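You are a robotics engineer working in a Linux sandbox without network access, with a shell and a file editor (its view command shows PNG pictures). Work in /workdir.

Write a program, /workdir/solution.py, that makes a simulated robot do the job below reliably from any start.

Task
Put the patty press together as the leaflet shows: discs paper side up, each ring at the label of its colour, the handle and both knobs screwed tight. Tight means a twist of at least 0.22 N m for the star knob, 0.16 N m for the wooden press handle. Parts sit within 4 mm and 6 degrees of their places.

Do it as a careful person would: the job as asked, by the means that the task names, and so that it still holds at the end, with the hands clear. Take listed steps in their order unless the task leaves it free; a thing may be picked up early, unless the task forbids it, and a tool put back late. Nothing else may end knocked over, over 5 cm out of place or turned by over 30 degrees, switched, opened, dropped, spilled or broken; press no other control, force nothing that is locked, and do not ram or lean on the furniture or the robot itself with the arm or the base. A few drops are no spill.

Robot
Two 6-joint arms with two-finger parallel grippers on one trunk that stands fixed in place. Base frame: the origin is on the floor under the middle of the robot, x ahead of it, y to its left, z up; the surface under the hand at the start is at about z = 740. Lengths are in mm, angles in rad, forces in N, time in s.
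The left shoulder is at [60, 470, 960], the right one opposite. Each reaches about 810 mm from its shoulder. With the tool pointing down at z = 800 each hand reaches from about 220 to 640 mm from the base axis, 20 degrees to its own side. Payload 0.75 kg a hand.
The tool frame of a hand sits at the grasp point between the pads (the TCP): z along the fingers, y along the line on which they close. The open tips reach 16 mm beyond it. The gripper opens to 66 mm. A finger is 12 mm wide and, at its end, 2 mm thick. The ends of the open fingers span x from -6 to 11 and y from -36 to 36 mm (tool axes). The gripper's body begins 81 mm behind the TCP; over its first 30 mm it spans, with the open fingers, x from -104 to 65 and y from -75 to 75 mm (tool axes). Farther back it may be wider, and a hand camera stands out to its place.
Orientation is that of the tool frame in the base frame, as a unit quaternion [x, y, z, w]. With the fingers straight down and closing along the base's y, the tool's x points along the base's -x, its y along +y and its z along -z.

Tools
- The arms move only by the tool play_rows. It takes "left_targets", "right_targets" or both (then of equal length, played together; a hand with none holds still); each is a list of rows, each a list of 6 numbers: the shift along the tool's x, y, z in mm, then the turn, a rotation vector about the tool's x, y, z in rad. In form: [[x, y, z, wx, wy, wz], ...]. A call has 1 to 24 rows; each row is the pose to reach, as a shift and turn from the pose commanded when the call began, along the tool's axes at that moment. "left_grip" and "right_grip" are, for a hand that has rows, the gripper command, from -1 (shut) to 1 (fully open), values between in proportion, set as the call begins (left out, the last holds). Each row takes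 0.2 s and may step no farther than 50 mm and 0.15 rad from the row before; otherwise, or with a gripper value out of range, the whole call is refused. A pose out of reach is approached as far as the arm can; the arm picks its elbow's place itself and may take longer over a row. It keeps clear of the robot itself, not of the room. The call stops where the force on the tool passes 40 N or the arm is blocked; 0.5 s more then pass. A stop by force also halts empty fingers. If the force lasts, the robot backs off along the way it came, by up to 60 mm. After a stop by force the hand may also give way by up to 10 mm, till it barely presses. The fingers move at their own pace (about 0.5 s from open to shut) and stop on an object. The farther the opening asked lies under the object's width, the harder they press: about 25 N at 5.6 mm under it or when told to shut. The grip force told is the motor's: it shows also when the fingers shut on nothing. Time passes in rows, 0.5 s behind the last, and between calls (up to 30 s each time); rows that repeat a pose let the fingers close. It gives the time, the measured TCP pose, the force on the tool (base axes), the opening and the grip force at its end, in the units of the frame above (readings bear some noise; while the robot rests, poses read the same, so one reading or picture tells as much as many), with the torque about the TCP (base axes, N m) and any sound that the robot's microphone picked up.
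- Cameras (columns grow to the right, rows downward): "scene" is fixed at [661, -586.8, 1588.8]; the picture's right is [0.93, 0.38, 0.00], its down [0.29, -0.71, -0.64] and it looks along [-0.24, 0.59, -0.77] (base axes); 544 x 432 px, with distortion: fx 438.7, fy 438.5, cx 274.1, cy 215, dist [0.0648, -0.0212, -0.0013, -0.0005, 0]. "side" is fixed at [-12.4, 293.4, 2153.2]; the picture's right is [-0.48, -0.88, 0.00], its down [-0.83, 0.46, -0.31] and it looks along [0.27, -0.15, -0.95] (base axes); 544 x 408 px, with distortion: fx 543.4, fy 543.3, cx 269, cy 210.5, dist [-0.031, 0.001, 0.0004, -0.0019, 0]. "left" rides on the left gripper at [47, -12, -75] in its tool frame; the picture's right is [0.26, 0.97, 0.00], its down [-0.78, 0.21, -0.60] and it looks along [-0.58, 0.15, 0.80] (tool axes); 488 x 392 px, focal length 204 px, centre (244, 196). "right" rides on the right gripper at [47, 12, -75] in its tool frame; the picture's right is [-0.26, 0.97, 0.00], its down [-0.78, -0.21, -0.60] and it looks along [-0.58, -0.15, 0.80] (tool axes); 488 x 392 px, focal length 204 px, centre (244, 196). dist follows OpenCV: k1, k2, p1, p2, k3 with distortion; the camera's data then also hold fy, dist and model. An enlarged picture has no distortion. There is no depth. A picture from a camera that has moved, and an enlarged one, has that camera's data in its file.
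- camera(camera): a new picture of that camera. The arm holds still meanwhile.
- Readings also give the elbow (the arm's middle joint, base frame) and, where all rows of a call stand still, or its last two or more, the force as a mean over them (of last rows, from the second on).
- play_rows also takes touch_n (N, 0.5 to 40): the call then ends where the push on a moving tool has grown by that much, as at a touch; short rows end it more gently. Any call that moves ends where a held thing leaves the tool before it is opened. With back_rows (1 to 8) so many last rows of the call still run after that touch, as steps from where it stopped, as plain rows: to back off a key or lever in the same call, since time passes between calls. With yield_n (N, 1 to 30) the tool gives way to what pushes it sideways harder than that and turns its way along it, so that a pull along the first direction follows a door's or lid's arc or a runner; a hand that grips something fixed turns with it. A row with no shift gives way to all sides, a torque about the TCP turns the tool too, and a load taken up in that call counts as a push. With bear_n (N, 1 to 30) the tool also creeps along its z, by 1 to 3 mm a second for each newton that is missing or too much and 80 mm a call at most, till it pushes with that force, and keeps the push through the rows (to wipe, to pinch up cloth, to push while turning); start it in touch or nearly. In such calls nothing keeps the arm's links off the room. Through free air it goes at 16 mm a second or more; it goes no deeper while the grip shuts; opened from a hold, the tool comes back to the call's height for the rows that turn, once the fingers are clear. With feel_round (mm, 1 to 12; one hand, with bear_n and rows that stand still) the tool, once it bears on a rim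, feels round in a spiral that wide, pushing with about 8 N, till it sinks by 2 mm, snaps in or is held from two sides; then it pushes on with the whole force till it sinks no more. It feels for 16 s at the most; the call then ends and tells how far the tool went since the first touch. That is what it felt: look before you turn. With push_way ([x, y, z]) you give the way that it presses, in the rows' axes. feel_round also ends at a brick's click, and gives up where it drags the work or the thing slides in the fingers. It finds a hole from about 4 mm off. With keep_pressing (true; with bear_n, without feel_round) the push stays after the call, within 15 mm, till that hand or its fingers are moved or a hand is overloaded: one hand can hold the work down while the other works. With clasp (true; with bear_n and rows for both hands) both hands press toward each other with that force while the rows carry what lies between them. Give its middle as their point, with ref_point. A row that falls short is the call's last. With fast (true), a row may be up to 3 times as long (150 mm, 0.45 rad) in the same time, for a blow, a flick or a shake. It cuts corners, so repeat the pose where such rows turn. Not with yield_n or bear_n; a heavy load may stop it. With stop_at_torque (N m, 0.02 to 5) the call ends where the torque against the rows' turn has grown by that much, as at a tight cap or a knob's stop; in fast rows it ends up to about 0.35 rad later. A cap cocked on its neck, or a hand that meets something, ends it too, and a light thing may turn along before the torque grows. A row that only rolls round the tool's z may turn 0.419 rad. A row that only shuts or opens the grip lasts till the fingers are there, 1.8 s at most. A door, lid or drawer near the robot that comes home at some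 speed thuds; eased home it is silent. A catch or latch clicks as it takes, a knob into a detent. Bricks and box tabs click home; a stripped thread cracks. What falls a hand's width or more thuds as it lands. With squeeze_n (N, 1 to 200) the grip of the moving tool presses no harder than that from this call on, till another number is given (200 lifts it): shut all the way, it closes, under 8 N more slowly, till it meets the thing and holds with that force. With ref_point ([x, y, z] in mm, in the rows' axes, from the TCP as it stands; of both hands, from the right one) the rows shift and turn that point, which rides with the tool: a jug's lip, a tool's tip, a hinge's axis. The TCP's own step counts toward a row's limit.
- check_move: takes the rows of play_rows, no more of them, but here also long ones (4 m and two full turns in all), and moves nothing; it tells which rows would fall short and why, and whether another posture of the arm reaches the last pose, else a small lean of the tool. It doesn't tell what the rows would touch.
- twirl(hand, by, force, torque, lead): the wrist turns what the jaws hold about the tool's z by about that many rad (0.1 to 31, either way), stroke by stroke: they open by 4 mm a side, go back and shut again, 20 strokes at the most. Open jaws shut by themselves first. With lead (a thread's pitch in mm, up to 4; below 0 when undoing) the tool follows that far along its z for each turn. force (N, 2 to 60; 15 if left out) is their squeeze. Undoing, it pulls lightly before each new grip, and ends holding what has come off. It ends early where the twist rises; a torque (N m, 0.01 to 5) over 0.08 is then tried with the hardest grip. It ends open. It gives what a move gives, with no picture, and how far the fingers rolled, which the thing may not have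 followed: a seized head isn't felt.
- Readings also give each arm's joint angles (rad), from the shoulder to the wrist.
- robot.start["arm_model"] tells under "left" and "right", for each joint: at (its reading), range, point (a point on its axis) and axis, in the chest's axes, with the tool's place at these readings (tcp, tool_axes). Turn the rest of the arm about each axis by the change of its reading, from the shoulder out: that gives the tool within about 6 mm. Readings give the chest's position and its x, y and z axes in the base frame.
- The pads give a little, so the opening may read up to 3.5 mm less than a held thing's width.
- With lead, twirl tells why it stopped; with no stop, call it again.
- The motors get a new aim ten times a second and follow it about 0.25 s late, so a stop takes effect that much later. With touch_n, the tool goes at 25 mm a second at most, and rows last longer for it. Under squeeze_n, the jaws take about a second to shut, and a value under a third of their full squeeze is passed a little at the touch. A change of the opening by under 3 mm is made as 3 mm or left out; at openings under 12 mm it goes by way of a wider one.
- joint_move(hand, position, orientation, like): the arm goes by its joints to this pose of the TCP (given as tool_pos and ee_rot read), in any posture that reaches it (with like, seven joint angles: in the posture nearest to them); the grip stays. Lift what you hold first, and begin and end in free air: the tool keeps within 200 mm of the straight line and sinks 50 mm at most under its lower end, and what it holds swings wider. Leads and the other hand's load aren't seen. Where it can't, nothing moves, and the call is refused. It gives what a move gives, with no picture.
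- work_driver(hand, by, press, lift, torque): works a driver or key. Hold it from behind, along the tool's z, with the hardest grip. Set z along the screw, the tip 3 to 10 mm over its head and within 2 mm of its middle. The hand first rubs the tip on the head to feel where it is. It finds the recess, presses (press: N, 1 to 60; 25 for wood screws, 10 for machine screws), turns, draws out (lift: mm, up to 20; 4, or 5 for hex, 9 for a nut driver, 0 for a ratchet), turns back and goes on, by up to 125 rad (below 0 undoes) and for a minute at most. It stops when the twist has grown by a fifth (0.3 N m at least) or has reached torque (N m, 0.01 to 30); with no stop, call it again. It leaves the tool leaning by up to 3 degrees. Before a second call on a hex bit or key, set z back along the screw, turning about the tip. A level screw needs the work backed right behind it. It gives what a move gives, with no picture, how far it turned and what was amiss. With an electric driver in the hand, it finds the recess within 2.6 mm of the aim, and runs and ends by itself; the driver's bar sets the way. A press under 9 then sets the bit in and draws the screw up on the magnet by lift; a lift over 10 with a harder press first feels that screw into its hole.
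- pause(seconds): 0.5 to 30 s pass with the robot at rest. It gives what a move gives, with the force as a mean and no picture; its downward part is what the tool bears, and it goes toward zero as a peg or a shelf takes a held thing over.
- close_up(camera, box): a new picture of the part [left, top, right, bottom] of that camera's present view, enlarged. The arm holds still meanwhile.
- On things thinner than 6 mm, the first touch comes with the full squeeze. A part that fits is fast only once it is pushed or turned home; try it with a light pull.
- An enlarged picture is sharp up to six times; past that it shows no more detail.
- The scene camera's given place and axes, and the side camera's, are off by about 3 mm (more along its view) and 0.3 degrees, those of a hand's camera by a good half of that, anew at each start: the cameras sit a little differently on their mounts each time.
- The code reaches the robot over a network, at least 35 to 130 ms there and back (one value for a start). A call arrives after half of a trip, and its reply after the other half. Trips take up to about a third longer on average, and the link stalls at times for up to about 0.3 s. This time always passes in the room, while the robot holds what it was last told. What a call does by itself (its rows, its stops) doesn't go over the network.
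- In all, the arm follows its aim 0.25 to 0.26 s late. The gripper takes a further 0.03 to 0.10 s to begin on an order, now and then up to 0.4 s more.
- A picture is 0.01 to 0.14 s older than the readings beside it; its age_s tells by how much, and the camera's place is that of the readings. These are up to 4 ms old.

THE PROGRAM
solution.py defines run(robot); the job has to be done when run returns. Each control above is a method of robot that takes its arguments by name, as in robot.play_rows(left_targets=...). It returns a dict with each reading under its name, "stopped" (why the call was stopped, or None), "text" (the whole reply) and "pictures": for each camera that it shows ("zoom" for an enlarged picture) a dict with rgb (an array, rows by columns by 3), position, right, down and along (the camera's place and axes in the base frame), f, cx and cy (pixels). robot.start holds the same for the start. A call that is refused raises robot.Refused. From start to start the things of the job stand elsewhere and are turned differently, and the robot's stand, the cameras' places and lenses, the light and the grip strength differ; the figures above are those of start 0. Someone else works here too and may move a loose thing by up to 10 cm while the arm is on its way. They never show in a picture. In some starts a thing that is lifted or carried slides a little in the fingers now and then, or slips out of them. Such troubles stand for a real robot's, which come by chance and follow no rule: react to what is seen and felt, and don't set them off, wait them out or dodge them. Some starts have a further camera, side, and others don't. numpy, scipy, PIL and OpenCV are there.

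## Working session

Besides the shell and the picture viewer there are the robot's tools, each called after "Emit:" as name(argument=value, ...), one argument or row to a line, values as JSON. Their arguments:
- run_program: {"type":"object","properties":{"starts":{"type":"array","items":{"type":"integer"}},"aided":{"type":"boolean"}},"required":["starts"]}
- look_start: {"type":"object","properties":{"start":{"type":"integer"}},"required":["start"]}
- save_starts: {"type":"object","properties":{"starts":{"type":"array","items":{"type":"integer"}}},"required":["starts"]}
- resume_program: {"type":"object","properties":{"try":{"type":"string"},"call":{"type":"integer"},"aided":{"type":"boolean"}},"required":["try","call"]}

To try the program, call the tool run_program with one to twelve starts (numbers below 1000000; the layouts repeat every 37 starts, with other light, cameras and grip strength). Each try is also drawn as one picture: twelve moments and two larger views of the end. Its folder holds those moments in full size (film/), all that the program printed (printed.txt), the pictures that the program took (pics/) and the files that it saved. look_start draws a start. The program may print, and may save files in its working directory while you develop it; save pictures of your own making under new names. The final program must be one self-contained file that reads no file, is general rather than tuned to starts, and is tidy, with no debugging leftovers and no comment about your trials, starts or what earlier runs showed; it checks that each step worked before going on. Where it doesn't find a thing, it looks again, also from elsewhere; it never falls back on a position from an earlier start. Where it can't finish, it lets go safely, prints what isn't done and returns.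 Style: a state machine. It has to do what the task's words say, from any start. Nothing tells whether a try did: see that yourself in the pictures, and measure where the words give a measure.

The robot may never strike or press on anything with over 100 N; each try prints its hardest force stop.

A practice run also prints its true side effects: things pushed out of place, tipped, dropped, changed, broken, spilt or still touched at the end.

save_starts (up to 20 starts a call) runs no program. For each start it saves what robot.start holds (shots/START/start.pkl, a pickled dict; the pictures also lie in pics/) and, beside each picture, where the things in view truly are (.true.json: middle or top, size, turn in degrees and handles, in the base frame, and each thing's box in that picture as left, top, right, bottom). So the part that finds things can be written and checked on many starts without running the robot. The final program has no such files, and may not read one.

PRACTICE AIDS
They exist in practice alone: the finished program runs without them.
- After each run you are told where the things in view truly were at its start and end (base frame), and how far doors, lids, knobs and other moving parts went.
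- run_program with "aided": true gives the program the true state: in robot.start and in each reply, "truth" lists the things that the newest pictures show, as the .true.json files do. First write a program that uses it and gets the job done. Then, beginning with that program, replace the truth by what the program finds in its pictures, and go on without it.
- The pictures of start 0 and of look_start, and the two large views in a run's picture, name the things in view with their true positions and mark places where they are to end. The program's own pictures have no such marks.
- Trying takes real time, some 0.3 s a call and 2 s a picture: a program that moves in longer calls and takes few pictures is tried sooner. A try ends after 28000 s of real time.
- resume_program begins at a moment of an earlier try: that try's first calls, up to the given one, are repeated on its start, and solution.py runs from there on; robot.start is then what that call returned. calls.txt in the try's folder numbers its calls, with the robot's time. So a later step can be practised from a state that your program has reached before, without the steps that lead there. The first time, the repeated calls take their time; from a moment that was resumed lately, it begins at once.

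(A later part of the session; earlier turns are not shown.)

```bash
cd /workdir && cat src/c_fit.py src/d_parts.py
```

```text
# ---------------------------------------------------------------------------
# Fitting a shape to pictures
# ---------------------------------------------------------------------------

class Picture:
    """A picture of a hand's camera; `place` is the camera's pose in the frame that fits are made in."""

    def __init__(self, data, place):
        self.f, self.middle = float(data["f"]), np.array([data["cx"], data["cy"]], float) - 0.5
        self.rgb, self.place = np.ascontiguousarray(data["rgb"]), place
        self.size = np.array(self.rgb.shape[1::-1])
        self.smooth = cv2.GaussianBlur(self.rgb.astype(np.float32), (0, 0), 0.7)
        self.covered = np.zeros(self.rgb.shape[:2], np.uint8)

    def table(self):
        """The colour of the blue table top in this picture's light."""
        colours = self.smooth[::4, ::4].reshape(-1, 3) + 4
        blue = (colours[:, 2] > 1.2 * colours[:, 0]) & (colours[:, 1] > 1.1 * colours[:, 0])
        return np.median(colours[blue], axis=0) if blue.sum() > 50 else np.array([85.0, 108.0, 125.0])

    def project(self, points):
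        local = apply(inv(self.place), points)
        return self.middle + self.f * local[..., :2] / np.maximum(local[..., 2:], 1e-3)

    def rays(self, pixels):
        flat = (np.asarray(pixels, float) - self.middle) / self.f
        return np.concatenate([flat, np.ones_like(flat[..., :1])], -1) @ self.place[:3, :3].T

    def shows(self, pixels, border=3):
        inside = ((pixels >= border) & (pixels <= self.size - 1 - border)).all(-1)
        spot = np.clip(np.round(pixels), 0, self.size - 1).astype(int)
        return inside & (self.covered[spot[..., 1], spot[..., 0]] == 0)

    def sample(self, pixels, image=None):
        pixels = np.clip(pixels, -1e4, 1e4).astype(np.float32)
        return cv2.remap(self.smooth if image is None else image, pixels[..., 0], pixels[..., 1],
                         cv2.INTER_LINEAR, borderMode=cv2.BORDER_REPLICATE)

    def cover(self, points):
        """Masks what lies behind the convex hull of points."""
        points = points[(points - self.place[:3, 3]) @ self.place[:3, 2] > 2]
        if len(points):
            corners = np.clip(self.project(points), -8000, 8000).astype(np.int32)
            cv2.fillConvexPoly(self.covered, cv2.convexHull(corners), 1)


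class Outline:
    """The edge points of a shape that one picture can show, with their directions in the picture."""

    def __init__(self, picture, shape, T, others=()):
        eye = picture.place[:3, 3]
        own_eye = apply(inv(T), eye)
        rows = shape.edges(own_eye)
        points = apply(T, rows[:, :3])
        keep = ~shape.hides(rows[:, :3], own_eye)
        self.whole = rows[keep, 12].sum()
        keep &= picture.shows(picture.project(points)) & ((points - eye) @ picture.place[:3, 2] > 15)
        for other, place, margin in others:
            back = inv(place)
            keep &= ~other.hides(apply(back, points), apply(back, eye), margin)
        rows, points = rows[keep], points[keep]
        self.picture, self.local, self.tint, self.weight = picture, rows[:, :3], rows[:, 9:12], rows[:, 12]
        self.pixels = picture.project(points)
        self.along = unit(picture.project(points + 0.1 * rows[:, 3:6] @ T[:3, :3].T) - self.pixels)
        normal = self.along[:, ::-1] * (1, -1)
        outward = picture.project(points + 0.1 * rows[:, 6:9] @ T[:3, :3].T) - self.pixels
        self.normal = normal * np.where((normal * outward).sum(1) < 0, -1, 1)[:, None]

    def contrast(self, rise):
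        """How well changes of colour per pixel, a row for each point, suit its edge."""
        size = norm(rise, axis=-1)
        tinted = np.abs(self.tint).sum(1) > 0
        wanted = np.einsum("nsc,nc->ns", rise, self.tint)
        return size, np.where(tinted[:, None], np.clip(3 * wanted, 0, size), size)

    def candidates(self, reach, most=4):
        """Offsets along the normals at which the picture has edges, and the edges' worth."""
        steps = np.arange(-reach - 1.5, reach + 1.6, 0.5)
        spots = self.pixels[:, None] + steps[:, None] * self.normal[:, None]
        profile = sum(self.picture.sample(spots + k * self.along[:, None]) for k in (-1.5, -0.5, 0.5, 1.5)) / 4
        size, suits = self.contrast(profile[:, 2:] - profile[:, :-2])
        before, here, after = size[:, :-2], size[:, 1:-1], size[:, 2:]
        peak = (here >= before) & (here > after) & self.picture.shows(spots[:, 2:-2], 1)
        worth = np.where(peak, np.maximum(suits[:, 1:-1] - 1.5, 0), 0)
        worth = worth / (worth + 6) * (0.25 + 0.75 * here / np.maximum(here, cv2.dilate(here, np.ones((1, 13))) + 1e-6))
        offset = steps[2:-2] + 0.25 * (before - after) / np.minimum(before - 2 * here + after, -1e-6)
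        best = np.argsort(-worth * np.exp(-(steps[2:-2] / (1.5 * reach)) ** 2), axis=1)[:, :most]
        return np.take_along_axis(offset, best, 1), np.take_along_axis(worth, best, 1)

    def slopes(self, T):
        """Change of each point's offset per shift and turn of the shape."""
        points = apply(T, self.local)
        axes = self.picture.place[:3, :3]
        local = (points - self.picture.place[:3, 3]) @ axes
        depth = local[:, 2:]
        grad = np.hstack([self.normal, -(self.normal * local[:, :2]).sum(1, keepdims=True) / depth])
        grad = (self.picture.f * grad / depth) @ axes.T
        return np.hstack([grad, np.cross(points - T[:3, 3], grad)])


@dataclass
class Fit:
    """A pose with the covariance of its shift and turn."""
    T: np.ndarray
    spread: np.ndarray
    support: float = 0.0    # share of the edge points in view that lie on an edge of the picture
    count: float = 0.0      # number of those
    shown: float = 0.0      # share of the edge points that are in view
    moved: np.ndarray = None    # shift and turn from the prior


DAMPING = np.diag([0, 0, 0, 1500, 1500, 1500])


def refine(pictures, shape, prior, start=None, others=(), reach=6.0):
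    """Moves the shape from start (else from the prior fit) till its edges lie on the pictures' edges."""
    stiffness = np.linalg.inv(prior.spread)
    T = prior.T if start is None else start
    widest = min(p.f for p in pictures)
    for wide in [w for w in (reach, reach / 2, reach / 4) if w > 2.5] + [2.5, 2.0]:
        outlines = [o for o in (Outline(p, shape, T, others) for p in pictures) if len(o.local)]
        if sum(len(o.local) for o in outlines) < 8:
            return Fit(prior.T, prior.spread)
        scales = [(o.picture.f / widest if wide > 2.5 else 1.0) for o in outlines]
        found = [o.candidates(round(2 * wide * s) / 2) for o, s in zip(outlines, scales)]
        for blur in (0.6, 0.45, 0.35, 0.3):
            normal, pull = stiffness.copy(), -stiffness @ change(prior.T, T)
            support = total = 0.0
            for outline, scale, (offset, worth) in zip(outlines, scales, found):
                moved = ((outline.picture.project(apply(T, outline.local)) - outline.pixels) * outline.normal).sum(1)
                miss = offset - moved[:, None]
                width = blur * wide * scale
                belief = worth * np.exp(-0.5 * (miss / width) ** 2)
                share = belief / (belief.sum(1, keepdims=True) + 0.15) * outline.weight[:, None]
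                slopes = outline.slopes(T)
                noise = 4 * width ** 2
                normal += (slopes * share.sum(1)[:, None]).T @ slopes / noise
                pull += slopes.T @ (share * miss).sum(1) / noise
                support += ((belief.max(1) > 0.08) * outline.weight).sum()
                total += outline.weight.sum()
            T = changed(T, np.linalg.solve(normal + DAMPING, pull))
    return Fit(T, np.linalg.inv(normal), support / total, support, total / sum(o.whole for o in outlines),
               change(prior.T, T))


def sweep(picture, shape, starts, reach, others=(), most=3):
    """Slides each start's outline over the picture and returns the best placed poses."""
    rises = [cv2.Sobel(picture.smooth, cv2.CV_32F, *d, scale=0.125) for d in ((1, 0), (0, 1))]
    stride = max(1.5, reach / 14)
    rises = [cv2.GaussianBlur(r, (0, 0), stride / 2) * (0.5 + stride / 2) for r in rises]
    steps = np.arange(-reach, reach + 0.1, stride)
    shifts = np.stack(np.meshgrid(steps, steps), -1).reshape(-1, 2)
    found = []
    for T in starts:
        outline = Outline(picture, shape, T, others)
        if len(outline.local) < 8:
            continue
        every = slice(None, None, len(outline.local) // 160 + 1)
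        outline.tint, weight, normal = outline.tint[every], outline.weight[every], outline.normal[every]
        spots = outline.pixels[every, None] + shifts
        across = sum(picture.sample(spots, r) * normal[:, None, k, None] for k, r in enumerate(rises))
        suits = outline.contrast(across)[1]
        worth = np.where(picture.shows(spots, 1), suits / (suits + 8), 0.15)
        score = (weight @ worth / weight.sum()).reshape(len(steps), -1)
        score = (score * (score >= cv2.dilate(score, np.ones((5, 5))))).ravel()
        middle = outline.pixels.mean(0)
        for k in np.argsort(-score)[:most]:
            turn = swing(*unit(picture.rays([middle, middle + shifts[k]])))
            found.append((score[k], turned(T, turn, picture.place[:3, 3])))
    found.sort(key=lambda f: -f[0])
    return [T for _, T in found[:most]]


# ---------------------------------------------------------------------------
# The parts, the leaflet and the gripper
# ---------------------------------------------------------------------------

TABLE = 740.0
REGION = np.array([(150, -700), (900, 700)])
PLATE, PIN_X, PIN_TOP, POST_X, POST_TOP = 14.0, 78.0, 4.6, 137.0, 100.0
TINTS = {"red": unit(np.array([2.0, -1, -1])), "yellow": unit(np.array([1.0, 0.4, -1.4])),
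         "green": unit(np.array([-1.0, 1.4, -0.4]))}
LIGHTER = unit(np.ones(3))
LABEL_X, LABEL_Y = dict(zip(TINTS, (-PIN_X, 0.0, PIN_X))), -44.0


def base_shape():
    """Its origin is on the plate at the middle pin; x runs from the red label to the green one."""
    shape = Shape().box((-159.2, -55, -PLATE), (159.2, 39, 0)).rectangle(-159.2, 159.2, -55, 39, 0, spacing=4)
    for colour, x in LABEL_X.items():
        shape.rectangle(x - 28, x + 28, LABEL_Y - 9.2, LABEL_Y + 9.2, 0, tint=-TINTS[colour], spacing=2.5)
        shape.tube(0, 3.6, 0, PIN_TOP, x).circle(2.6, PIN_TOP, x, 12, weight=0.4).circle(3.6, 0, x, 16, weight=0.4)
    for x in (-POST_X, POST_X):
        shape.tube(0, 4.9, 0, POST_TOP, x).flank(4.9, 3, 4.9, POST_TOP - 12, x, spacing=3)
        shape.circle(4.9, 0, x, 16, weight=0.5).circle(3.9, POST_TOP, x, 16, weight=0.5)
    return shape


def disc_shape():
    return (Shape().tube(0, 25.2, 0, 7.7).tube(0, 23.9, 0, 9).flank(25.25, 0, 25.25, 7.7)
            .circle(23.5, 9).circle(25.25, 7.7).circle(25.25, 0))


def ring_shape():
    return (Shape().tube(26, 29.5, 1, 25).tube(27, 29.5, 0, 26).flank(29.5, 0, 29.5, 26)
            .circle(29.5, 26).circle(29.5, 0).circle(27, 26).circle(26, 25).circle(26, 1))


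def follower_shape():
    return (Shape().tube(0, 25, 0, 8.8).tube(0, 12, 0, 35).tube(0, 11, 0, 36)
            .flank(25.25, 1.2, 25.25, 9).flank(12, 11, 12, 35).circle(25.25, 9).circle(25.25, 1.2)
            .circle(12, 11, count=36).circle(12, 35, count=36).circle(11, 36, count=36))


def sleeve_shape():
    return (Shape().tube(5.65, 11, 0, 45.1).tube(6.65, 11, 0, 46).flank(11, 0, 11, 46).circle(11, 0, count=36)
            .circle(10.95, 46, count=36).circle(6.65, 46, count=36).circle(5.65, 45.1, count=36))


def spring_shape():
    """Six turns of wire, which end on its x axis; the ridges of the top turn and those outside stand out."""
    turns = np.arange(6 * 14 + 1) / 14
    heights = np.interp(turns, (0, 0.8, 5.2, 6), (1.5, 2.48, 27.52, 28.5))
    shape, path = Shape(), np.array([7.77 * level(2 * math.pi * t) + z * UP for t, z in zip(turns, heights)])
    corners = shape.wire(path, 1.5, -0.13)
    for turn, middle, starts, ends in zip(turns, path, corners, corners[1:]):
        for a, b in zip(starts, ends):
            if turn >= 5 or norm(a[:2]) > 7.2:
                shape.line(a, b, a - middle, 1.0 if turn >= 5 else 3.0, weight=1.0 if turn >= 5 else 0.4)
    shape.rows = [np.vstack(shape.rows)]
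    return shape


def far_spring_shape():
    """The spring as it looks where its coils can't be told apart."""
    shape = Shape().tube(7.2, 8.9, 0, 26).flank(9.2, 1, 9.2, 26, weight=0.6).circle(9.2, 1.3, count=24, weight=0.6)
    angle = -(np.arange(36)[:, None] + 0.5) * 10 * DEG
    out = np.hstack([np.cos(angle), np.sin(angle), 0 * angle])
    for radius, z in ((6.1, 28.7), (6.85, 29.8), (8.35, 29.8), (9.1, 28.7)):
        shape.edge(radius * out + (z + 0.5 * angle) * UP, np.cross(UP, out), out)
    return shape


def knob_shape():
    """A lobe lies on its x axis."""
    shape = Shape().tube(0, 16.2, 9, 20.8).tube(0, 13.6, 9, 24).tube(0, 8, 0, 9)
    angle = np.arange(72)[:, None] * 5 * DEG
    out = np.hstack([np.cos(angle), np.sin(angle), 0 * angle])
    for mean, wave, z in ((14.8, 1.2, 24), (17.6, 1.4, 20.8), (17.6, 1.4, 9)):
        radius = mean + wave * np.cos(6 * angle)
        shape.edge(radius * out + z * UP, unit(radius * np.cross(UP, out) - 6 * wave * np.sin(6 * angle) * out), out)
    return shape


def handle_shape():
    """Its origin is at the narrow end, where the thread is."""
    profile = [(13.12, 0), (13.15, 16.3), (17.17, 26.4), (18.2, 36.5), (16.2, 44.6), (9.0, 48.7)]
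    shape = Shape().circle(5.2, 0, count=16).circle(*profile[0], count=36).circle(*profile[-1], count=24, weight=0.15)
    shape.circle(*profile[-2], count=36, weight=0.4).circle(*profile[-3], count=36, weight=0.2)
    for low, high in zip(profile, profile[1:]):
        shape.flank(*low, *high, spacing=1.5)
        radii, heights = np.linspace(low, high, 4).T
        for k in range(3):
            shape.tube(0, radii[k:k + 2].min(), *heights[k:k + 2])
    return shape


def bar_shape():
    """It has a hole for each post, and a stud for the handle."""
    shape = Shape().box((-154.6, -16.6, 0), (154.6, 16.6, 12))
    shape.rectangle(-154.6, 154.6, -16.6, 16.6, 12).rectangle(-155, 155, -17, 17, 0.4, weight=0.5)
    shape.circle(6.25, 12, -POST_X, 36).circle(6.25, 12, POST_X, 36)
    return shape.tube(0, 3.9, 12, 23).flank(3.9, 12, 3.9, 22.5).circle(3.2, 23.5, count=16).circle(3.9, 12, count=16)


def leaflet_shape():
    """The sheet; its origin is the middle of its lower edge, and x points through it to the back."""
    shape = Shape().box((0, -210, 0), (2, 210, 297))
    for a, b, across in (((-210, 0), (210, 0), -UP), ((-210, 297), (210, 297), UP),
                         ((-210, 0), (-210, 297), -EY), ((210, 0), (210, 297), EY)):
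        shape.line((0, *a), (0, *b), across, spacing=8, tint=-unit(np.array([2.0, 1, 0])))
    return shape


def fingertip_shape(width):
    """The edges by which the fingertips stand out in the hand's own camera."""
    shape = Shape()
    for sign in (1, -1):
        near, far, outer, far_root, near_root = (
            (x, sign * (width / 2 + y), z) for x, y, z in
            ((8.3, -0.07, 15.7), (-1.56, -0.07, 15.7), (8.3, 1.65, 15.7), (-11.9, 2.75, -14), (14.2, 14.8, -14)))
        shape.line(near, far, UP - sign * EY, 0.8, tint=LIGHTER).line(near, outer, UP, 0.6, tint=LIGHTER)
        shape.line(far, far_root, -EX - sign * EY, 1.5, tint=LIGHTER)
        shape.line(outer, near_root, EX + sign * EY, 1.5, tint=LIGHTER)
    return shape


def finger_hulls(width):
    """Corners of the convex pieces of both fingers, in tool axes."""
    blade = [(8.6, -0.3, 16), (8.6, 2, 16), (-1.9, -0.3, 16), (-1.9, 2, 16),
             (-25.5, 6.2, -55), (21, 6, -50), (21.5, 27, -45), (-21, 27, -45), (-25.5, 27, -55)]
    root = [(x, y, z) for y in (5, 27) for x, z in
            ((20, -43), (26, -44), (30, -48), (31, -54), (26, -60), (26, -80), (-22, -80), (-22, -55))]
    return [(np.array(hull, float) + (0, width / 2, 0)) * (1, sign, 1) for hull in (blade, root) for sign in (1, -1)]


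def finger_skin(width):
    """Points on the outer faces of the fingers, in tool axes."""
    z = np.r_[15.7:-30:-3.5, -34:-72:-7]
    marks = (-50, -14, 15.7)
    low, high, thick = (np.interp(z, marks, ends) for ends in ((-25, -11.9, -1.6), (28, 14.2, 8.3), (27, 14.8, 1.7)))
    return np.array([(x0 + a * (x1 - x0), sign * (width / 2 + b * y), depth)
                     for depth, x0, x1, y in zip(z, low, high, thick) for sign in (1, -1)
                     for a, b in ((0, 0.3), (0, 1), (0.25, 1), (0.5, 1), (0.75, 1), (1, 1), (1, 0.3))])


POSTS = Shape().tube(0, 4.9, 0, POST_TOP, -POST_X).tube(0, 4.9, 0, POST_TOP, POST_X)
GRIPPER_BODY = (Shape().box((-30, -77, -100), (30, 77, -72)).box((30, -34, -100), (67, 34, -71))
                .box((-111, -30, -152), (-30, 30, -94)).box((-38, -36, -240), (38, 36, -100)).skin(10.0))
WIDE_F, WIDE_SIZE = 204.1, np.array([488, 392])


def camera_mount(side):
    sign = 1 if side == "left" else -1
    along = unit(np.array([-0.5763, 0.153 * sign, 0.8027]))
    right = unit(np.cross(along, UP) * np.sign(np.cross(along, UP)[1]))
    return pose((47, -12 * sign, -75), np.stack([right, np.cross(along, right), along], 1))


@dataclass(eq=False)
class Kind:
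    """A kind of part. Its origin is at its foot, and z is up when it stands as it does in the press."""
    name: str
    shape: Shape
    radius: float
    height: float
    rim: float              # height of the edges that stand out from above
    grip: float             # height at which the pads take it
    width: float            # across the jaws
    looks: tuple            # ranges of brightness, warmth and greenness against the table
    yaws: tuple = (0.0,)    # turns about z that a search has to try
    sure: float = 0.62      # support from which a fit in an enlarged picture is believed
    floor: float = 0.0      # height of what the fingertips have to stay over
    far: Shape = None       # its shape in wide pictures

    def __post_init__(self):
        self.skin, self.far = self.shape.skin(4.0), self.far or self.shape

    def fills(self, width):
        """Whether jaws that have shut to a width can have this part between them."""
        return abs(width - self.width) < min(7, 0.6 * self.width)


STEEL = ((-0.6, 1.5), (0.1, 0.52), (-0.12, 0.08))
DISC = Kind("disc", disc_shape(), 25, 9, 9, 5.5, 50, ((-0.1, 0.9), (0.45, 1.2), (-0.12, 0.12)))
RINGS = {colour: Kind(colour + " ring", ring_shape(), 29.5, 26, 26, 17, 59, looks) for colour, looks in (
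    ("red", ((-1.4, 0.2), (0.45, 2.2), (-1.2, -0.2))),
    ("yellow", ((-1.1, 0.5), (0.6, 2.2), (0.03, 0.6))),
    ("green", ((-1.4, 0.2), (-0.3, 0.45), (0.14, 0.9))))}
FOLLOWER = Kind("follower", follower_shape(), 25, 36, 9, 26, 24, STEEL)
SLEEVE = Kind("sleeve", sleeve_shape(), 11, 46, 46, 33, 22, ((-1.8, -0.2), (-0.2, 0.35), (-0.1, 0.1)))
BAR = Kind("bar", bar_shape(), 17, 24, 12, 18, 7.8, STEEL, floor=12)
HANDLE = Kind("handle", handle_shape(), 18.2, 49, 37, 34, 36, ((-1.2, 0.3), (0.5, 1.5), (-0.25, 0.03)))
SPRING = Kind("spring", spring_shape(), 9.3, 30, 29, 18, 18.5, ((-0.9, 1.0), (0.03, 0.45), (-0.1, 0.08)),
              tuple(np.arange(28) * math.pi / 14), 0.52, far=far_spring_shape())
KNOB = Kind("knob", knob_shape(), 19, 24, 21, 16, 33, ((-1.4, 0.0), (0.0, 0.42), (-0.1, 0.08)),
            tuple(np.arange(0, 60, 12) * DEG), 0.55)
BASE = Kind("base", base_shape(), 0, POST_TOP, 0, 0, 0, STEEL)
```

```bash
cd /workdir && cat src/e_kin.py src/f_hand.py
```

```text
# ---------------------------------------------------------------------------
# Arm kinematics
# ---------------------------------------------------------------------------

class Linkage:
    """A six-joint arm with a spherical wrist. Joint angles are those of a right arm."""

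    def __init__(self, start, side):
        model = start["arm_model"][side]
        used = [0, 1, 3, 4, 5, 6]
        points = np.array(model["point"], float) + start["chest position"]
        self.signs = np.array([-1, 1, 1, -1, 1, -1] if side == "left" else [1] * 6)
        self.limits = np.sort(np.array(model["range"])[used] * self.signs[:, None], axis=1)
        self.shoulder, upper = points[1], points[3] - points[1]
        self.upper, self.fore = norm(upper), norm(points[5] - points[3])
        self.hand = norm(np.array(model["tcp"]) + start["chest position"] - points[5])
        self.crook = math.atan2(norm(upper[:2]), upper[2]) - model["at"][1]
        self.used = used

    def angles(self, reading):
        return np.array(reading)[self.used] * self.signs

    def forward(self, q):
        waist = rot(q[0] * UP)
        elbow = self.shoulder + self.upper * waist @ rot((q[1] + self.crook) * EY) @ UP
        R = waist @ rot((q[1] + q[2]) * EY)
        wrist = elbow + self.fore * R[:, 2]
        R = R @ rot(q[3] * UP) @ rot(q[4] * EY) @ rot(q[5] * UP)
        return pose(wrist + self.hand * R[:, 2], R)

    def wrist(self, T):
        return T[:3, 3] - self.hand * T[:3, 2]

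    def slopes(self, q):
        """Shift and turn of the tool per turn of each joint."""
        here = self.forward(q)
        return np.stack([change(here, self.forward(q + step)) for step in 1e-5 * np.eye(6)], 1) / 1e-5

    def inverse(self, T):
        """Joint angles with the elbow up and the wrist bent down; out of reach, the arm is straight."""
        reach = self.wrist(T) - self.shoulder
        span = norm(reach)
        cosine = min(1.0, (span ** 2 - self.upper ** 2 - self.fore ** 2) / (2 * self.upper * self.fore))
        bend = math.acos(cosine)
        lift = (math.atan2(norm(reach[:2]), reach[2]) - self.crook
                - math.atan2(self.fore * math.sin(bend), self.upper + self.fore * cosine))
        waist, elbow = heading(reach), bend + self.crook
        W = (rot(waist * UP) @ rot((lift + elbow) * EY)).T @ T[:3, :3]
        return np.array([waist, lift, elbow, math.atan2(W[1, 2], W[0, 2]),
                         math.acos(np.clip(W[2, 2], -1, 1)), math.atan2(W[2, 1], -W[2, 0])])

    def slack(self, q):
        """How far (rad) a posture is from the joints' ends and from postures that are hard to steer."""
        ends = min((q - self.limits[:, 0]).min(), (self.limits[:, 1] - q).min())
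        return min(3 * (ends - 0.008), (q[2] - self.crook - 0.28) * 0.55, (q[4] - 0.1) * 0.75, 1.9 - abs(q[3]))


# ---------------------------------------------------------------------------
# Calibration: a Kalman filter over both arms' errors and the place of the base
# ---------------------------------------------------------------------------

class Calibration:
    """Each arm has lasting joint offsets, offsets that change with its posture, and an offset of the tool."""

    LASTING = np.array([14, 8, 8, 35, 25, 50]) / 1000
    PASSING = np.array([1.5, 2.5, 2.5, 6, 6, 5]) / 1000
    TOOL = np.array([0.8, 0.8, 0.8, 0.004, 0.004, 0.004])
    FLOOR = scatter(0.12, 0.12, 0.0008, 0.0008)
    ARMS = {"left": slice(0, 18), "right": slice(18, 36)}
    BASE = slice(36, 39)

    def __init__(self):
        arm = np.r_[self.LASTING, self.PASSING, self.TOOL]
        self.x, self.P = np.zeros(39), np.diag(np.r_[arm, arm, 0, 0, 0] ** 2)

    def offsets(self, side):
        lasting, passing, tool = self.x[self.ARMS[side]].reshape(3, 6)
        return lasting + passing, changed(np.eye(4), tool)

    def travel(self, side, angle):
        """Forgets what holds only near a posture, as the joints turn by angle."""
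        keep, renew = np.ones(39), np.zeros(39)
        rows = np.arange(39)[self.ARMS[side]][6:12]
        keep[rows] = math.exp(-angle / 0.8 - 0.01)
        renew[rows] = (1 - keep[rows] ** 2) * self.PASSING ** 2
        self.x, self.P = keep * self.x, self.P * np.outer(keep, keep) + np.diag(renew)

    @property
    def base(self):
        x, y, yaw = self.x[self.BASE]
        return upright((x, y, TABLE + PLATE), yaw)

    def put_base(self, T, side, yaw):
        self.x[self.BASE] = T[0, 3], T[1, 3], heading(T[:, 0])
        self.P[self.BASE], self.P[:, self.BASE] = 0, 0
        self.loosen_base(side, yaw)

    def loosen_base(self, side, yaw):
        self.P[self.BASE, self.BASE] += np.diag(np.square([side, side, yaw]))

    def slopes(self, hand, T, on_base):
        """How the pose at which a hand's camera finds a thing changes with the state."""
        H = np.zeros((6, 39))
        joints = hand.link.slopes(hand.q + self.offsets(hand.side)[0])
        tool = np.kron(np.eye(2), hand.T[:3, :3])
        H[:, self.ARMS[hand.side]] = -lever(T[:3, 3] - hand.T[:3, 3]) @ np.hstack([joints, joints, tool])
        if on_base:
            H[:, self.BASE] = lever(T[:3, 3] - self.base[:3, 3])[:, [0, 1, 5]]
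        return H

    def expect(self, hand, T, own, on_base=False):
        """Where the camera should find a thing at T whose own pose has the covariance own."""
        H = self.slopes(hand, T, on_base)
        return Fit(T, H @ self.P @ H.T + own + self.FLOOR)

    def learn(self, hand, prior, fit, on_base=False):
        """Takes in a fit that was made from an expected pose; returns the thing's pose in the room."""
        seen = inv(hand.T) @ fit.T
        gain = self.P @ self.slopes(hand, prior.T, on_base).T @ np.linalg.inv(prior.spread)
        self.x = self.x + gain @ fit.moved
        kept = np.linalg.inv(np.linalg.inv(prior.spread) + np.linalg.inv(
            np.linalg.inv(np.linalg.inv(fit.spread) - np.linalg.inv(prior.spread) * 0.999) + self.FLOOR))
        self.P = self.P - gain @ (prior.spread - kept) @ gain.T
        return hand.T @ seen


# ---------------------------------------------------------------------------
# A hand with its camera
# ---------------------------------------------------------------------------

OPEN = 66.0
DOWN = 2.2      # so little above its aim, a tool counts as down


class Trouble(Exception):
    """A step didn't work."""


class Stopped(Trouble):
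    """The robot ended a move early."""


class Hand:
    """Moves by joint angles. Each joint sags and sticks within a band of lags, so the commands lead by that much."""

    # The band's middle and half width in mrad, each as a constant and per mm that the joint lifts the tool in a radian.
    SAG = np.array([[0, -4, -4.1, 0, -1, 0], [0, 0.031, 0.009, 0.054, 0.025, 0]]) / 1000
    STICK = np.array([[1.8, 4, 5.4, 2.8, 3.7, 2.6], [0, -0.0175, 0, 0, 0, 0]]) / 1000
    LEAST = np.array([0.6, 1.0, 1.5, 2.0, 2.0, 2.0]) / 1000     # a joint doesn't turn back for less
    STEERING = np.array([1.0, 0, 0, 1.5, 3.0, 3.0])             # shares of the joints in small corrections
    NOISE, ENCODER = np.array([0.15, 0.15, 0.15, 0.002, 0.002, 0.002]), 0.0005

    def __init__(self, robot, side, calibration):
        self.robot, self.side, self.calibration = robot, side, calibration
        self.link = Linkage(robot.start, side)
        self.mount, self.measured = camera_mount(side), False
        self.q = self.link.angles(robot.start[side + "_joint angles"])
        self.take(robot.start)
        self.command, self.sense = self.q.copy(), np.zeros(6)    # sense: the way that each joint turned last
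        self.failures = Counter()                                # of each lean, in the present step

    def take(self, reply):
        read = pose(reply[self.side + "_tool_pos"], Rotation.from_quat(reply[self.side + "_ee_rot"]).as_matrix())
        before, q = self.q, self.link.angles(reply[self.side + "_joint angles"])
        slopes = self.link.slopes(q) / self.NOISE[:, None]
        miss = change(self.link.forward(q), read) / self.NOISE
        self.q = q + np.linalg.solve(slopes.T @ slopes + np.eye(6) / self.ENCODER ** 2, slopes.T @ miss)
        self.calibration.travel(self.side, norm(self.q - before))
        self.width, self.squeeze = reply[self.side + "_gripper_width"], reply[self.side + "_grasp_force"]
        self.force, self.torque = (np.array(reply[self.side + key]) for key in ("_ft_force", "_wrist_torque"))
        self.reply = reply

    def pose_at(self, q):
        offsets, tool = self.calibration.offsets(self.side)
        return self.link.forward(q + offsets) @ tool

    def angles_for(self, T):
        offsets, tool = self.calibration.offsets(self.side)
        return self.link.inverse(T @ inv(tool)) - offsets

    @property
    def T(self):
        """The true pose of the tool, as far as it is known."""
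        return self.pose_at(self.q)

    def lag(self, q, sense):
        weights = np.stack([np.ones(6), self.link.slopes(q)[2]])
        return ((self.SAG + sense * self.STICK) * weights).sum(0)

    def anchor(self, command):
        """Sets the joints' commands outright, which clears the error that rows add up."""
        T = self.link.forward(command)
        try:
            self.take(self.robot.joint_move(hand=self.side, position=T[:3, 3].tolist(),
                                            orientation=Rotation.from_matrix(T[:3, :3]).as_quat().tolist(),
                                            like=list(self.reply[self.side + "_joint angles"])))
            self.command = command
        except self.robot.Refused:
            self.send([command] * 2)

    def relax(self):
        """Puts each joint's command in the middle of its band, so that the tool presses on nothing."""
        self.sense = np.zeros(6)
        self.anchor(self.q + self.lag(self.q, self.sense))

    def send(self, commands, width=None, **options):
        """Plays commanded joint angles as rows."""
        if width is not None:
            options[self.side + "_grip"] = float(np.clip(2 * width / OPEN - 1, -1, 1))
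        steps = []
        for a, b in zip([self.command, *commands], commands):
            parts = (apart(self.link.forward(a), self.link.forward(b)) / (44, 0.135)).max()
            steps += list(np.linspace(a, b, int(parts) + 2)[1:])
        for first in range(0, len(steps), 24):
            back, batch = inv(self.link.forward(self.command)), steps[first:first + 24]
            rows = [change(np.eye(4), back @ self.link.forward(q)).tolist() for q in batch]
            self.take(self.robot.play_rows(**{self.side + "_targets": rows}, **options))
            self.command = batch[-1]
            if stop := self.reply["stopped"]:
                self.relax()
                raise Stopped(stop)

    def commands_for(self, postures):
        """Pairs of a command and its posture that lead through postures; joints that turn back first take up slack."""
        at, steps = self.q, [(self.command, self.q)]
        extra = np.clip(self.command - at - self.lag(at, self.sense), -0.05, 0.05)
        for q in postures:
            onward = np.sign(q - at) == self.sense
            turns = ~onward & (np.abs(q - at) > self.LEAST)
            self.sense = np.where(turns, np.sign(q - at), self.sense)
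            lag = self.lag(q, self.sense) + extra
            if turns[1:3].any():
                steps.append((np.where(turns, at + lag, steps[-1][0]), at))
            at = np.where(onward | turns, q, at)
            steps.append((at + lag, at))
        return steps[1:]

    def follow(self, postures, **options):
        """Goes through postures in one flowing move; returns the torque on the tool at its end."""
        commands = [command for command, _ in self.commands_for(postures)]
        self.send(commands + commands[-1:], **options)
        torque = self.torque
        self.relax()
        return torque

    def step_through(self, postures):
        """Goes through postures that lie close together one by one, which is more exact."""
        for command, posture in self.commands_for(postures):
            self.anchor(command)
            if self.reply["stopped"] or apart(self.pose_at(posture), self.T)[0] > 18:
                self.relax()
                raise Stopped("the hand is held up")

    def line(self, start, end, step=20.0):
        """The postures along a straight line."""
        distance, angle = apart(start, end)
        count = max(1, math.ceil(max(distance / step, angle / 0.08)))
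        return [self.angles_for(between(start, end, (k + 1) / count)) for k in range(count)]

    def arc(self, start, end, step=28.0):
        """The postures between two poses as each joint turns evenly."""
        first, last, count = self.angles_for(start), self.angles_for(end), 1
        while True:
            postures = np.linspace(first, last, count + 1)
            poses = [self.link.forward(q) for q in postures]
            if all(d < step and a < step / 280 for d, a in map(apart, poses, poses[1:])):
                return list(postures[1:])
            count += 1 + count // 4

    def glide(self, *stops):
        """Goes along straight lines."""
        self.step_through([q for pair in zip((self.T, *stops), stops) for q in self.line(*pair)])

    def sweep_to(self, T, **options):
        self.follow(self.arc(self.T, T), **options)

    def rise(self, height):
        self.glide(shifted(self.T, height * UP))

    def circle(self, start, point, angle, sink, step=0.1, **options):
        """Turns from the pose start about the vertical through a point (tool axes) and sinks meanwhile.

        Returns the torque about the vertical at the end.
        """
        count, pivot = math.ceil(abs(angle) / step), apply(start, point)
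        return self.follow([self.angles_for(shifted(turned(start, share * angle * UP, pivot), -share * sink * UP))
                            for share in np.arange(1, count + 1) / count], **options)[2]

    def miss(self, T, point):
        """The shift of a point (tool axes) and the turn that the tool lacks to the pose T."""
        return change(self.T @ pose(point), T @ pose(point))

    def steer(self, T, point, drop, yaw_arm=0.0):
        """Goes down by drop and meanwhile brings a point (tool axes) over where it is at the pose T.

        yaw_arm is the distance from the point at which a turn about the vertical matters.
        """
        miss = self.miss(T, point)
        if norm(miss[:2]) > 2.2 or norm(miss[3:5]) > 0.022 or abs(miss[5]) > 0.05:
            self.step_through([self.angles_for(shifted(T, -(miss[2] + drop) * UP))])
            return
        rows = np.eye(6)[[0, 1, 5]] * np.array([[1], [1], [max(yaw_arm, 10)]])
        slopes = lever(self.T[:3, :3] @ point) @ self.link.slopes(self.q) * self.STEERING
        shares = np.linalg.lstsq(rows @ slopes, rows @ miss * (0.7, 0.7, 0.7 * (yaw_arm > 0)), rcond=None)[0]
        drop = max(drop + slopes[2] @ shares, 0.3 * drop)
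        self.step_through([self.angles_for(shifted(self.T, -drop * UP)) + self.STEERING * shares])

    def come_down_to(self, T):
        """Goes to a pose from straight above."""
        self.glide(shifted(T, max(8.0, self.T[2, 3] - T[2, 3] - 10) * UP), T)

    def lower(self, T, point, stride, give=3.5, guided=False, yaw_arm=0.0):
        """Steps down to T till the tool is held up by give; returns how far above T a point (tool axes) ends.

        If guided, the tool keeps to the upright line that it is on. Held up early, it eases off and tries once more.
        """
        for eased in (False, True):
            above, behind = -self.miss(T, point)[2], 0.0
            while above > 0.6 and behind < give:
                drop = min(stride, max(above, 1.5))
                self.steer(self.T if guided else T, point, drop, yaw_arm)
                before, above = above, -self.miss(T, point)[2]
                short = drop - (before - above)
                behind = behind + short if short > 0.4 * drop else 0.0
            if above < DOWN or eased:
                return above
            self.relax()

    def grip(self, width):
        self.send([self.command] * 4, width)

    def picture(self, data):
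        """A picture of this hand's camera, placed in tool axes and with the fingers masked."""
        picture = Picture(data, self.mount)
        for hull in finger_hulls(self.width):
            picture.cover(hull)
        return picture

    def look(self):
        """A wide picture, placed in the room."""
        return self.placed(self.picture(self.robot.camera(camera=self.side)["pictures"][self.side]))

    def look_at(self, points, border=12):
        """An enlarged picture round points, all in tool axes."""
        local = apply(inv(self.mount), points)
        pixels = WIDE_SIZE / 2 + WIDE_F * local[:, :2] / np.maximum(local[:, 2:], 10)
        low, high = np.clip([pixels.min(0) - border, pixels.max(0) + border], 0, WIDE_SIZE)
        half = WIDE_SIZE / 2 * np.clip(((high - low) / WIDE_SIZE).max(), 0.18, 1)
        middle = np.clip((low + high) / 2, half, WIDE_SIZE - half)
        box = [int(v) for v in np.r_[middle - half, middle + half]]
        return self.picture(self.robot.close_up(camera=self.side, box=box)["pictures"]["zoom"])

    def look_closely(self, kind, T):
        """An enlarged picture of a part in the room."""
        return self.placed(self.look_at(apply(inv(self.T) @ T, kind.skin)))

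    def placed(self, picture):
        picture.place = self.T @ self.mount
        return picture

    def find_mount(self):
        """Measures where the camera sits, from the open fingertips; False if they aren't made out."""
        shape = fingertip_shape(self.width)
        picture = self.look_at([(x, y, z) for x in (-14, 16) for y in (-44, 44) for z in (0, 16)])
        picture.covered[:] = 0
        prior = Fit(np.eye(4), scatter(1.6, 1.6, 0.003, 0.003))
        fit = max((refine([picture], shape, prior, T, reach=8) for T in sweep(picture, shape, [prior.T], 18)),
                  key=lambda f: f.support, default=prior)
        if fit.support > 0.7:
            self.mount = inv(fit.T) @ self.mount
        return fit.support > 0.7
```

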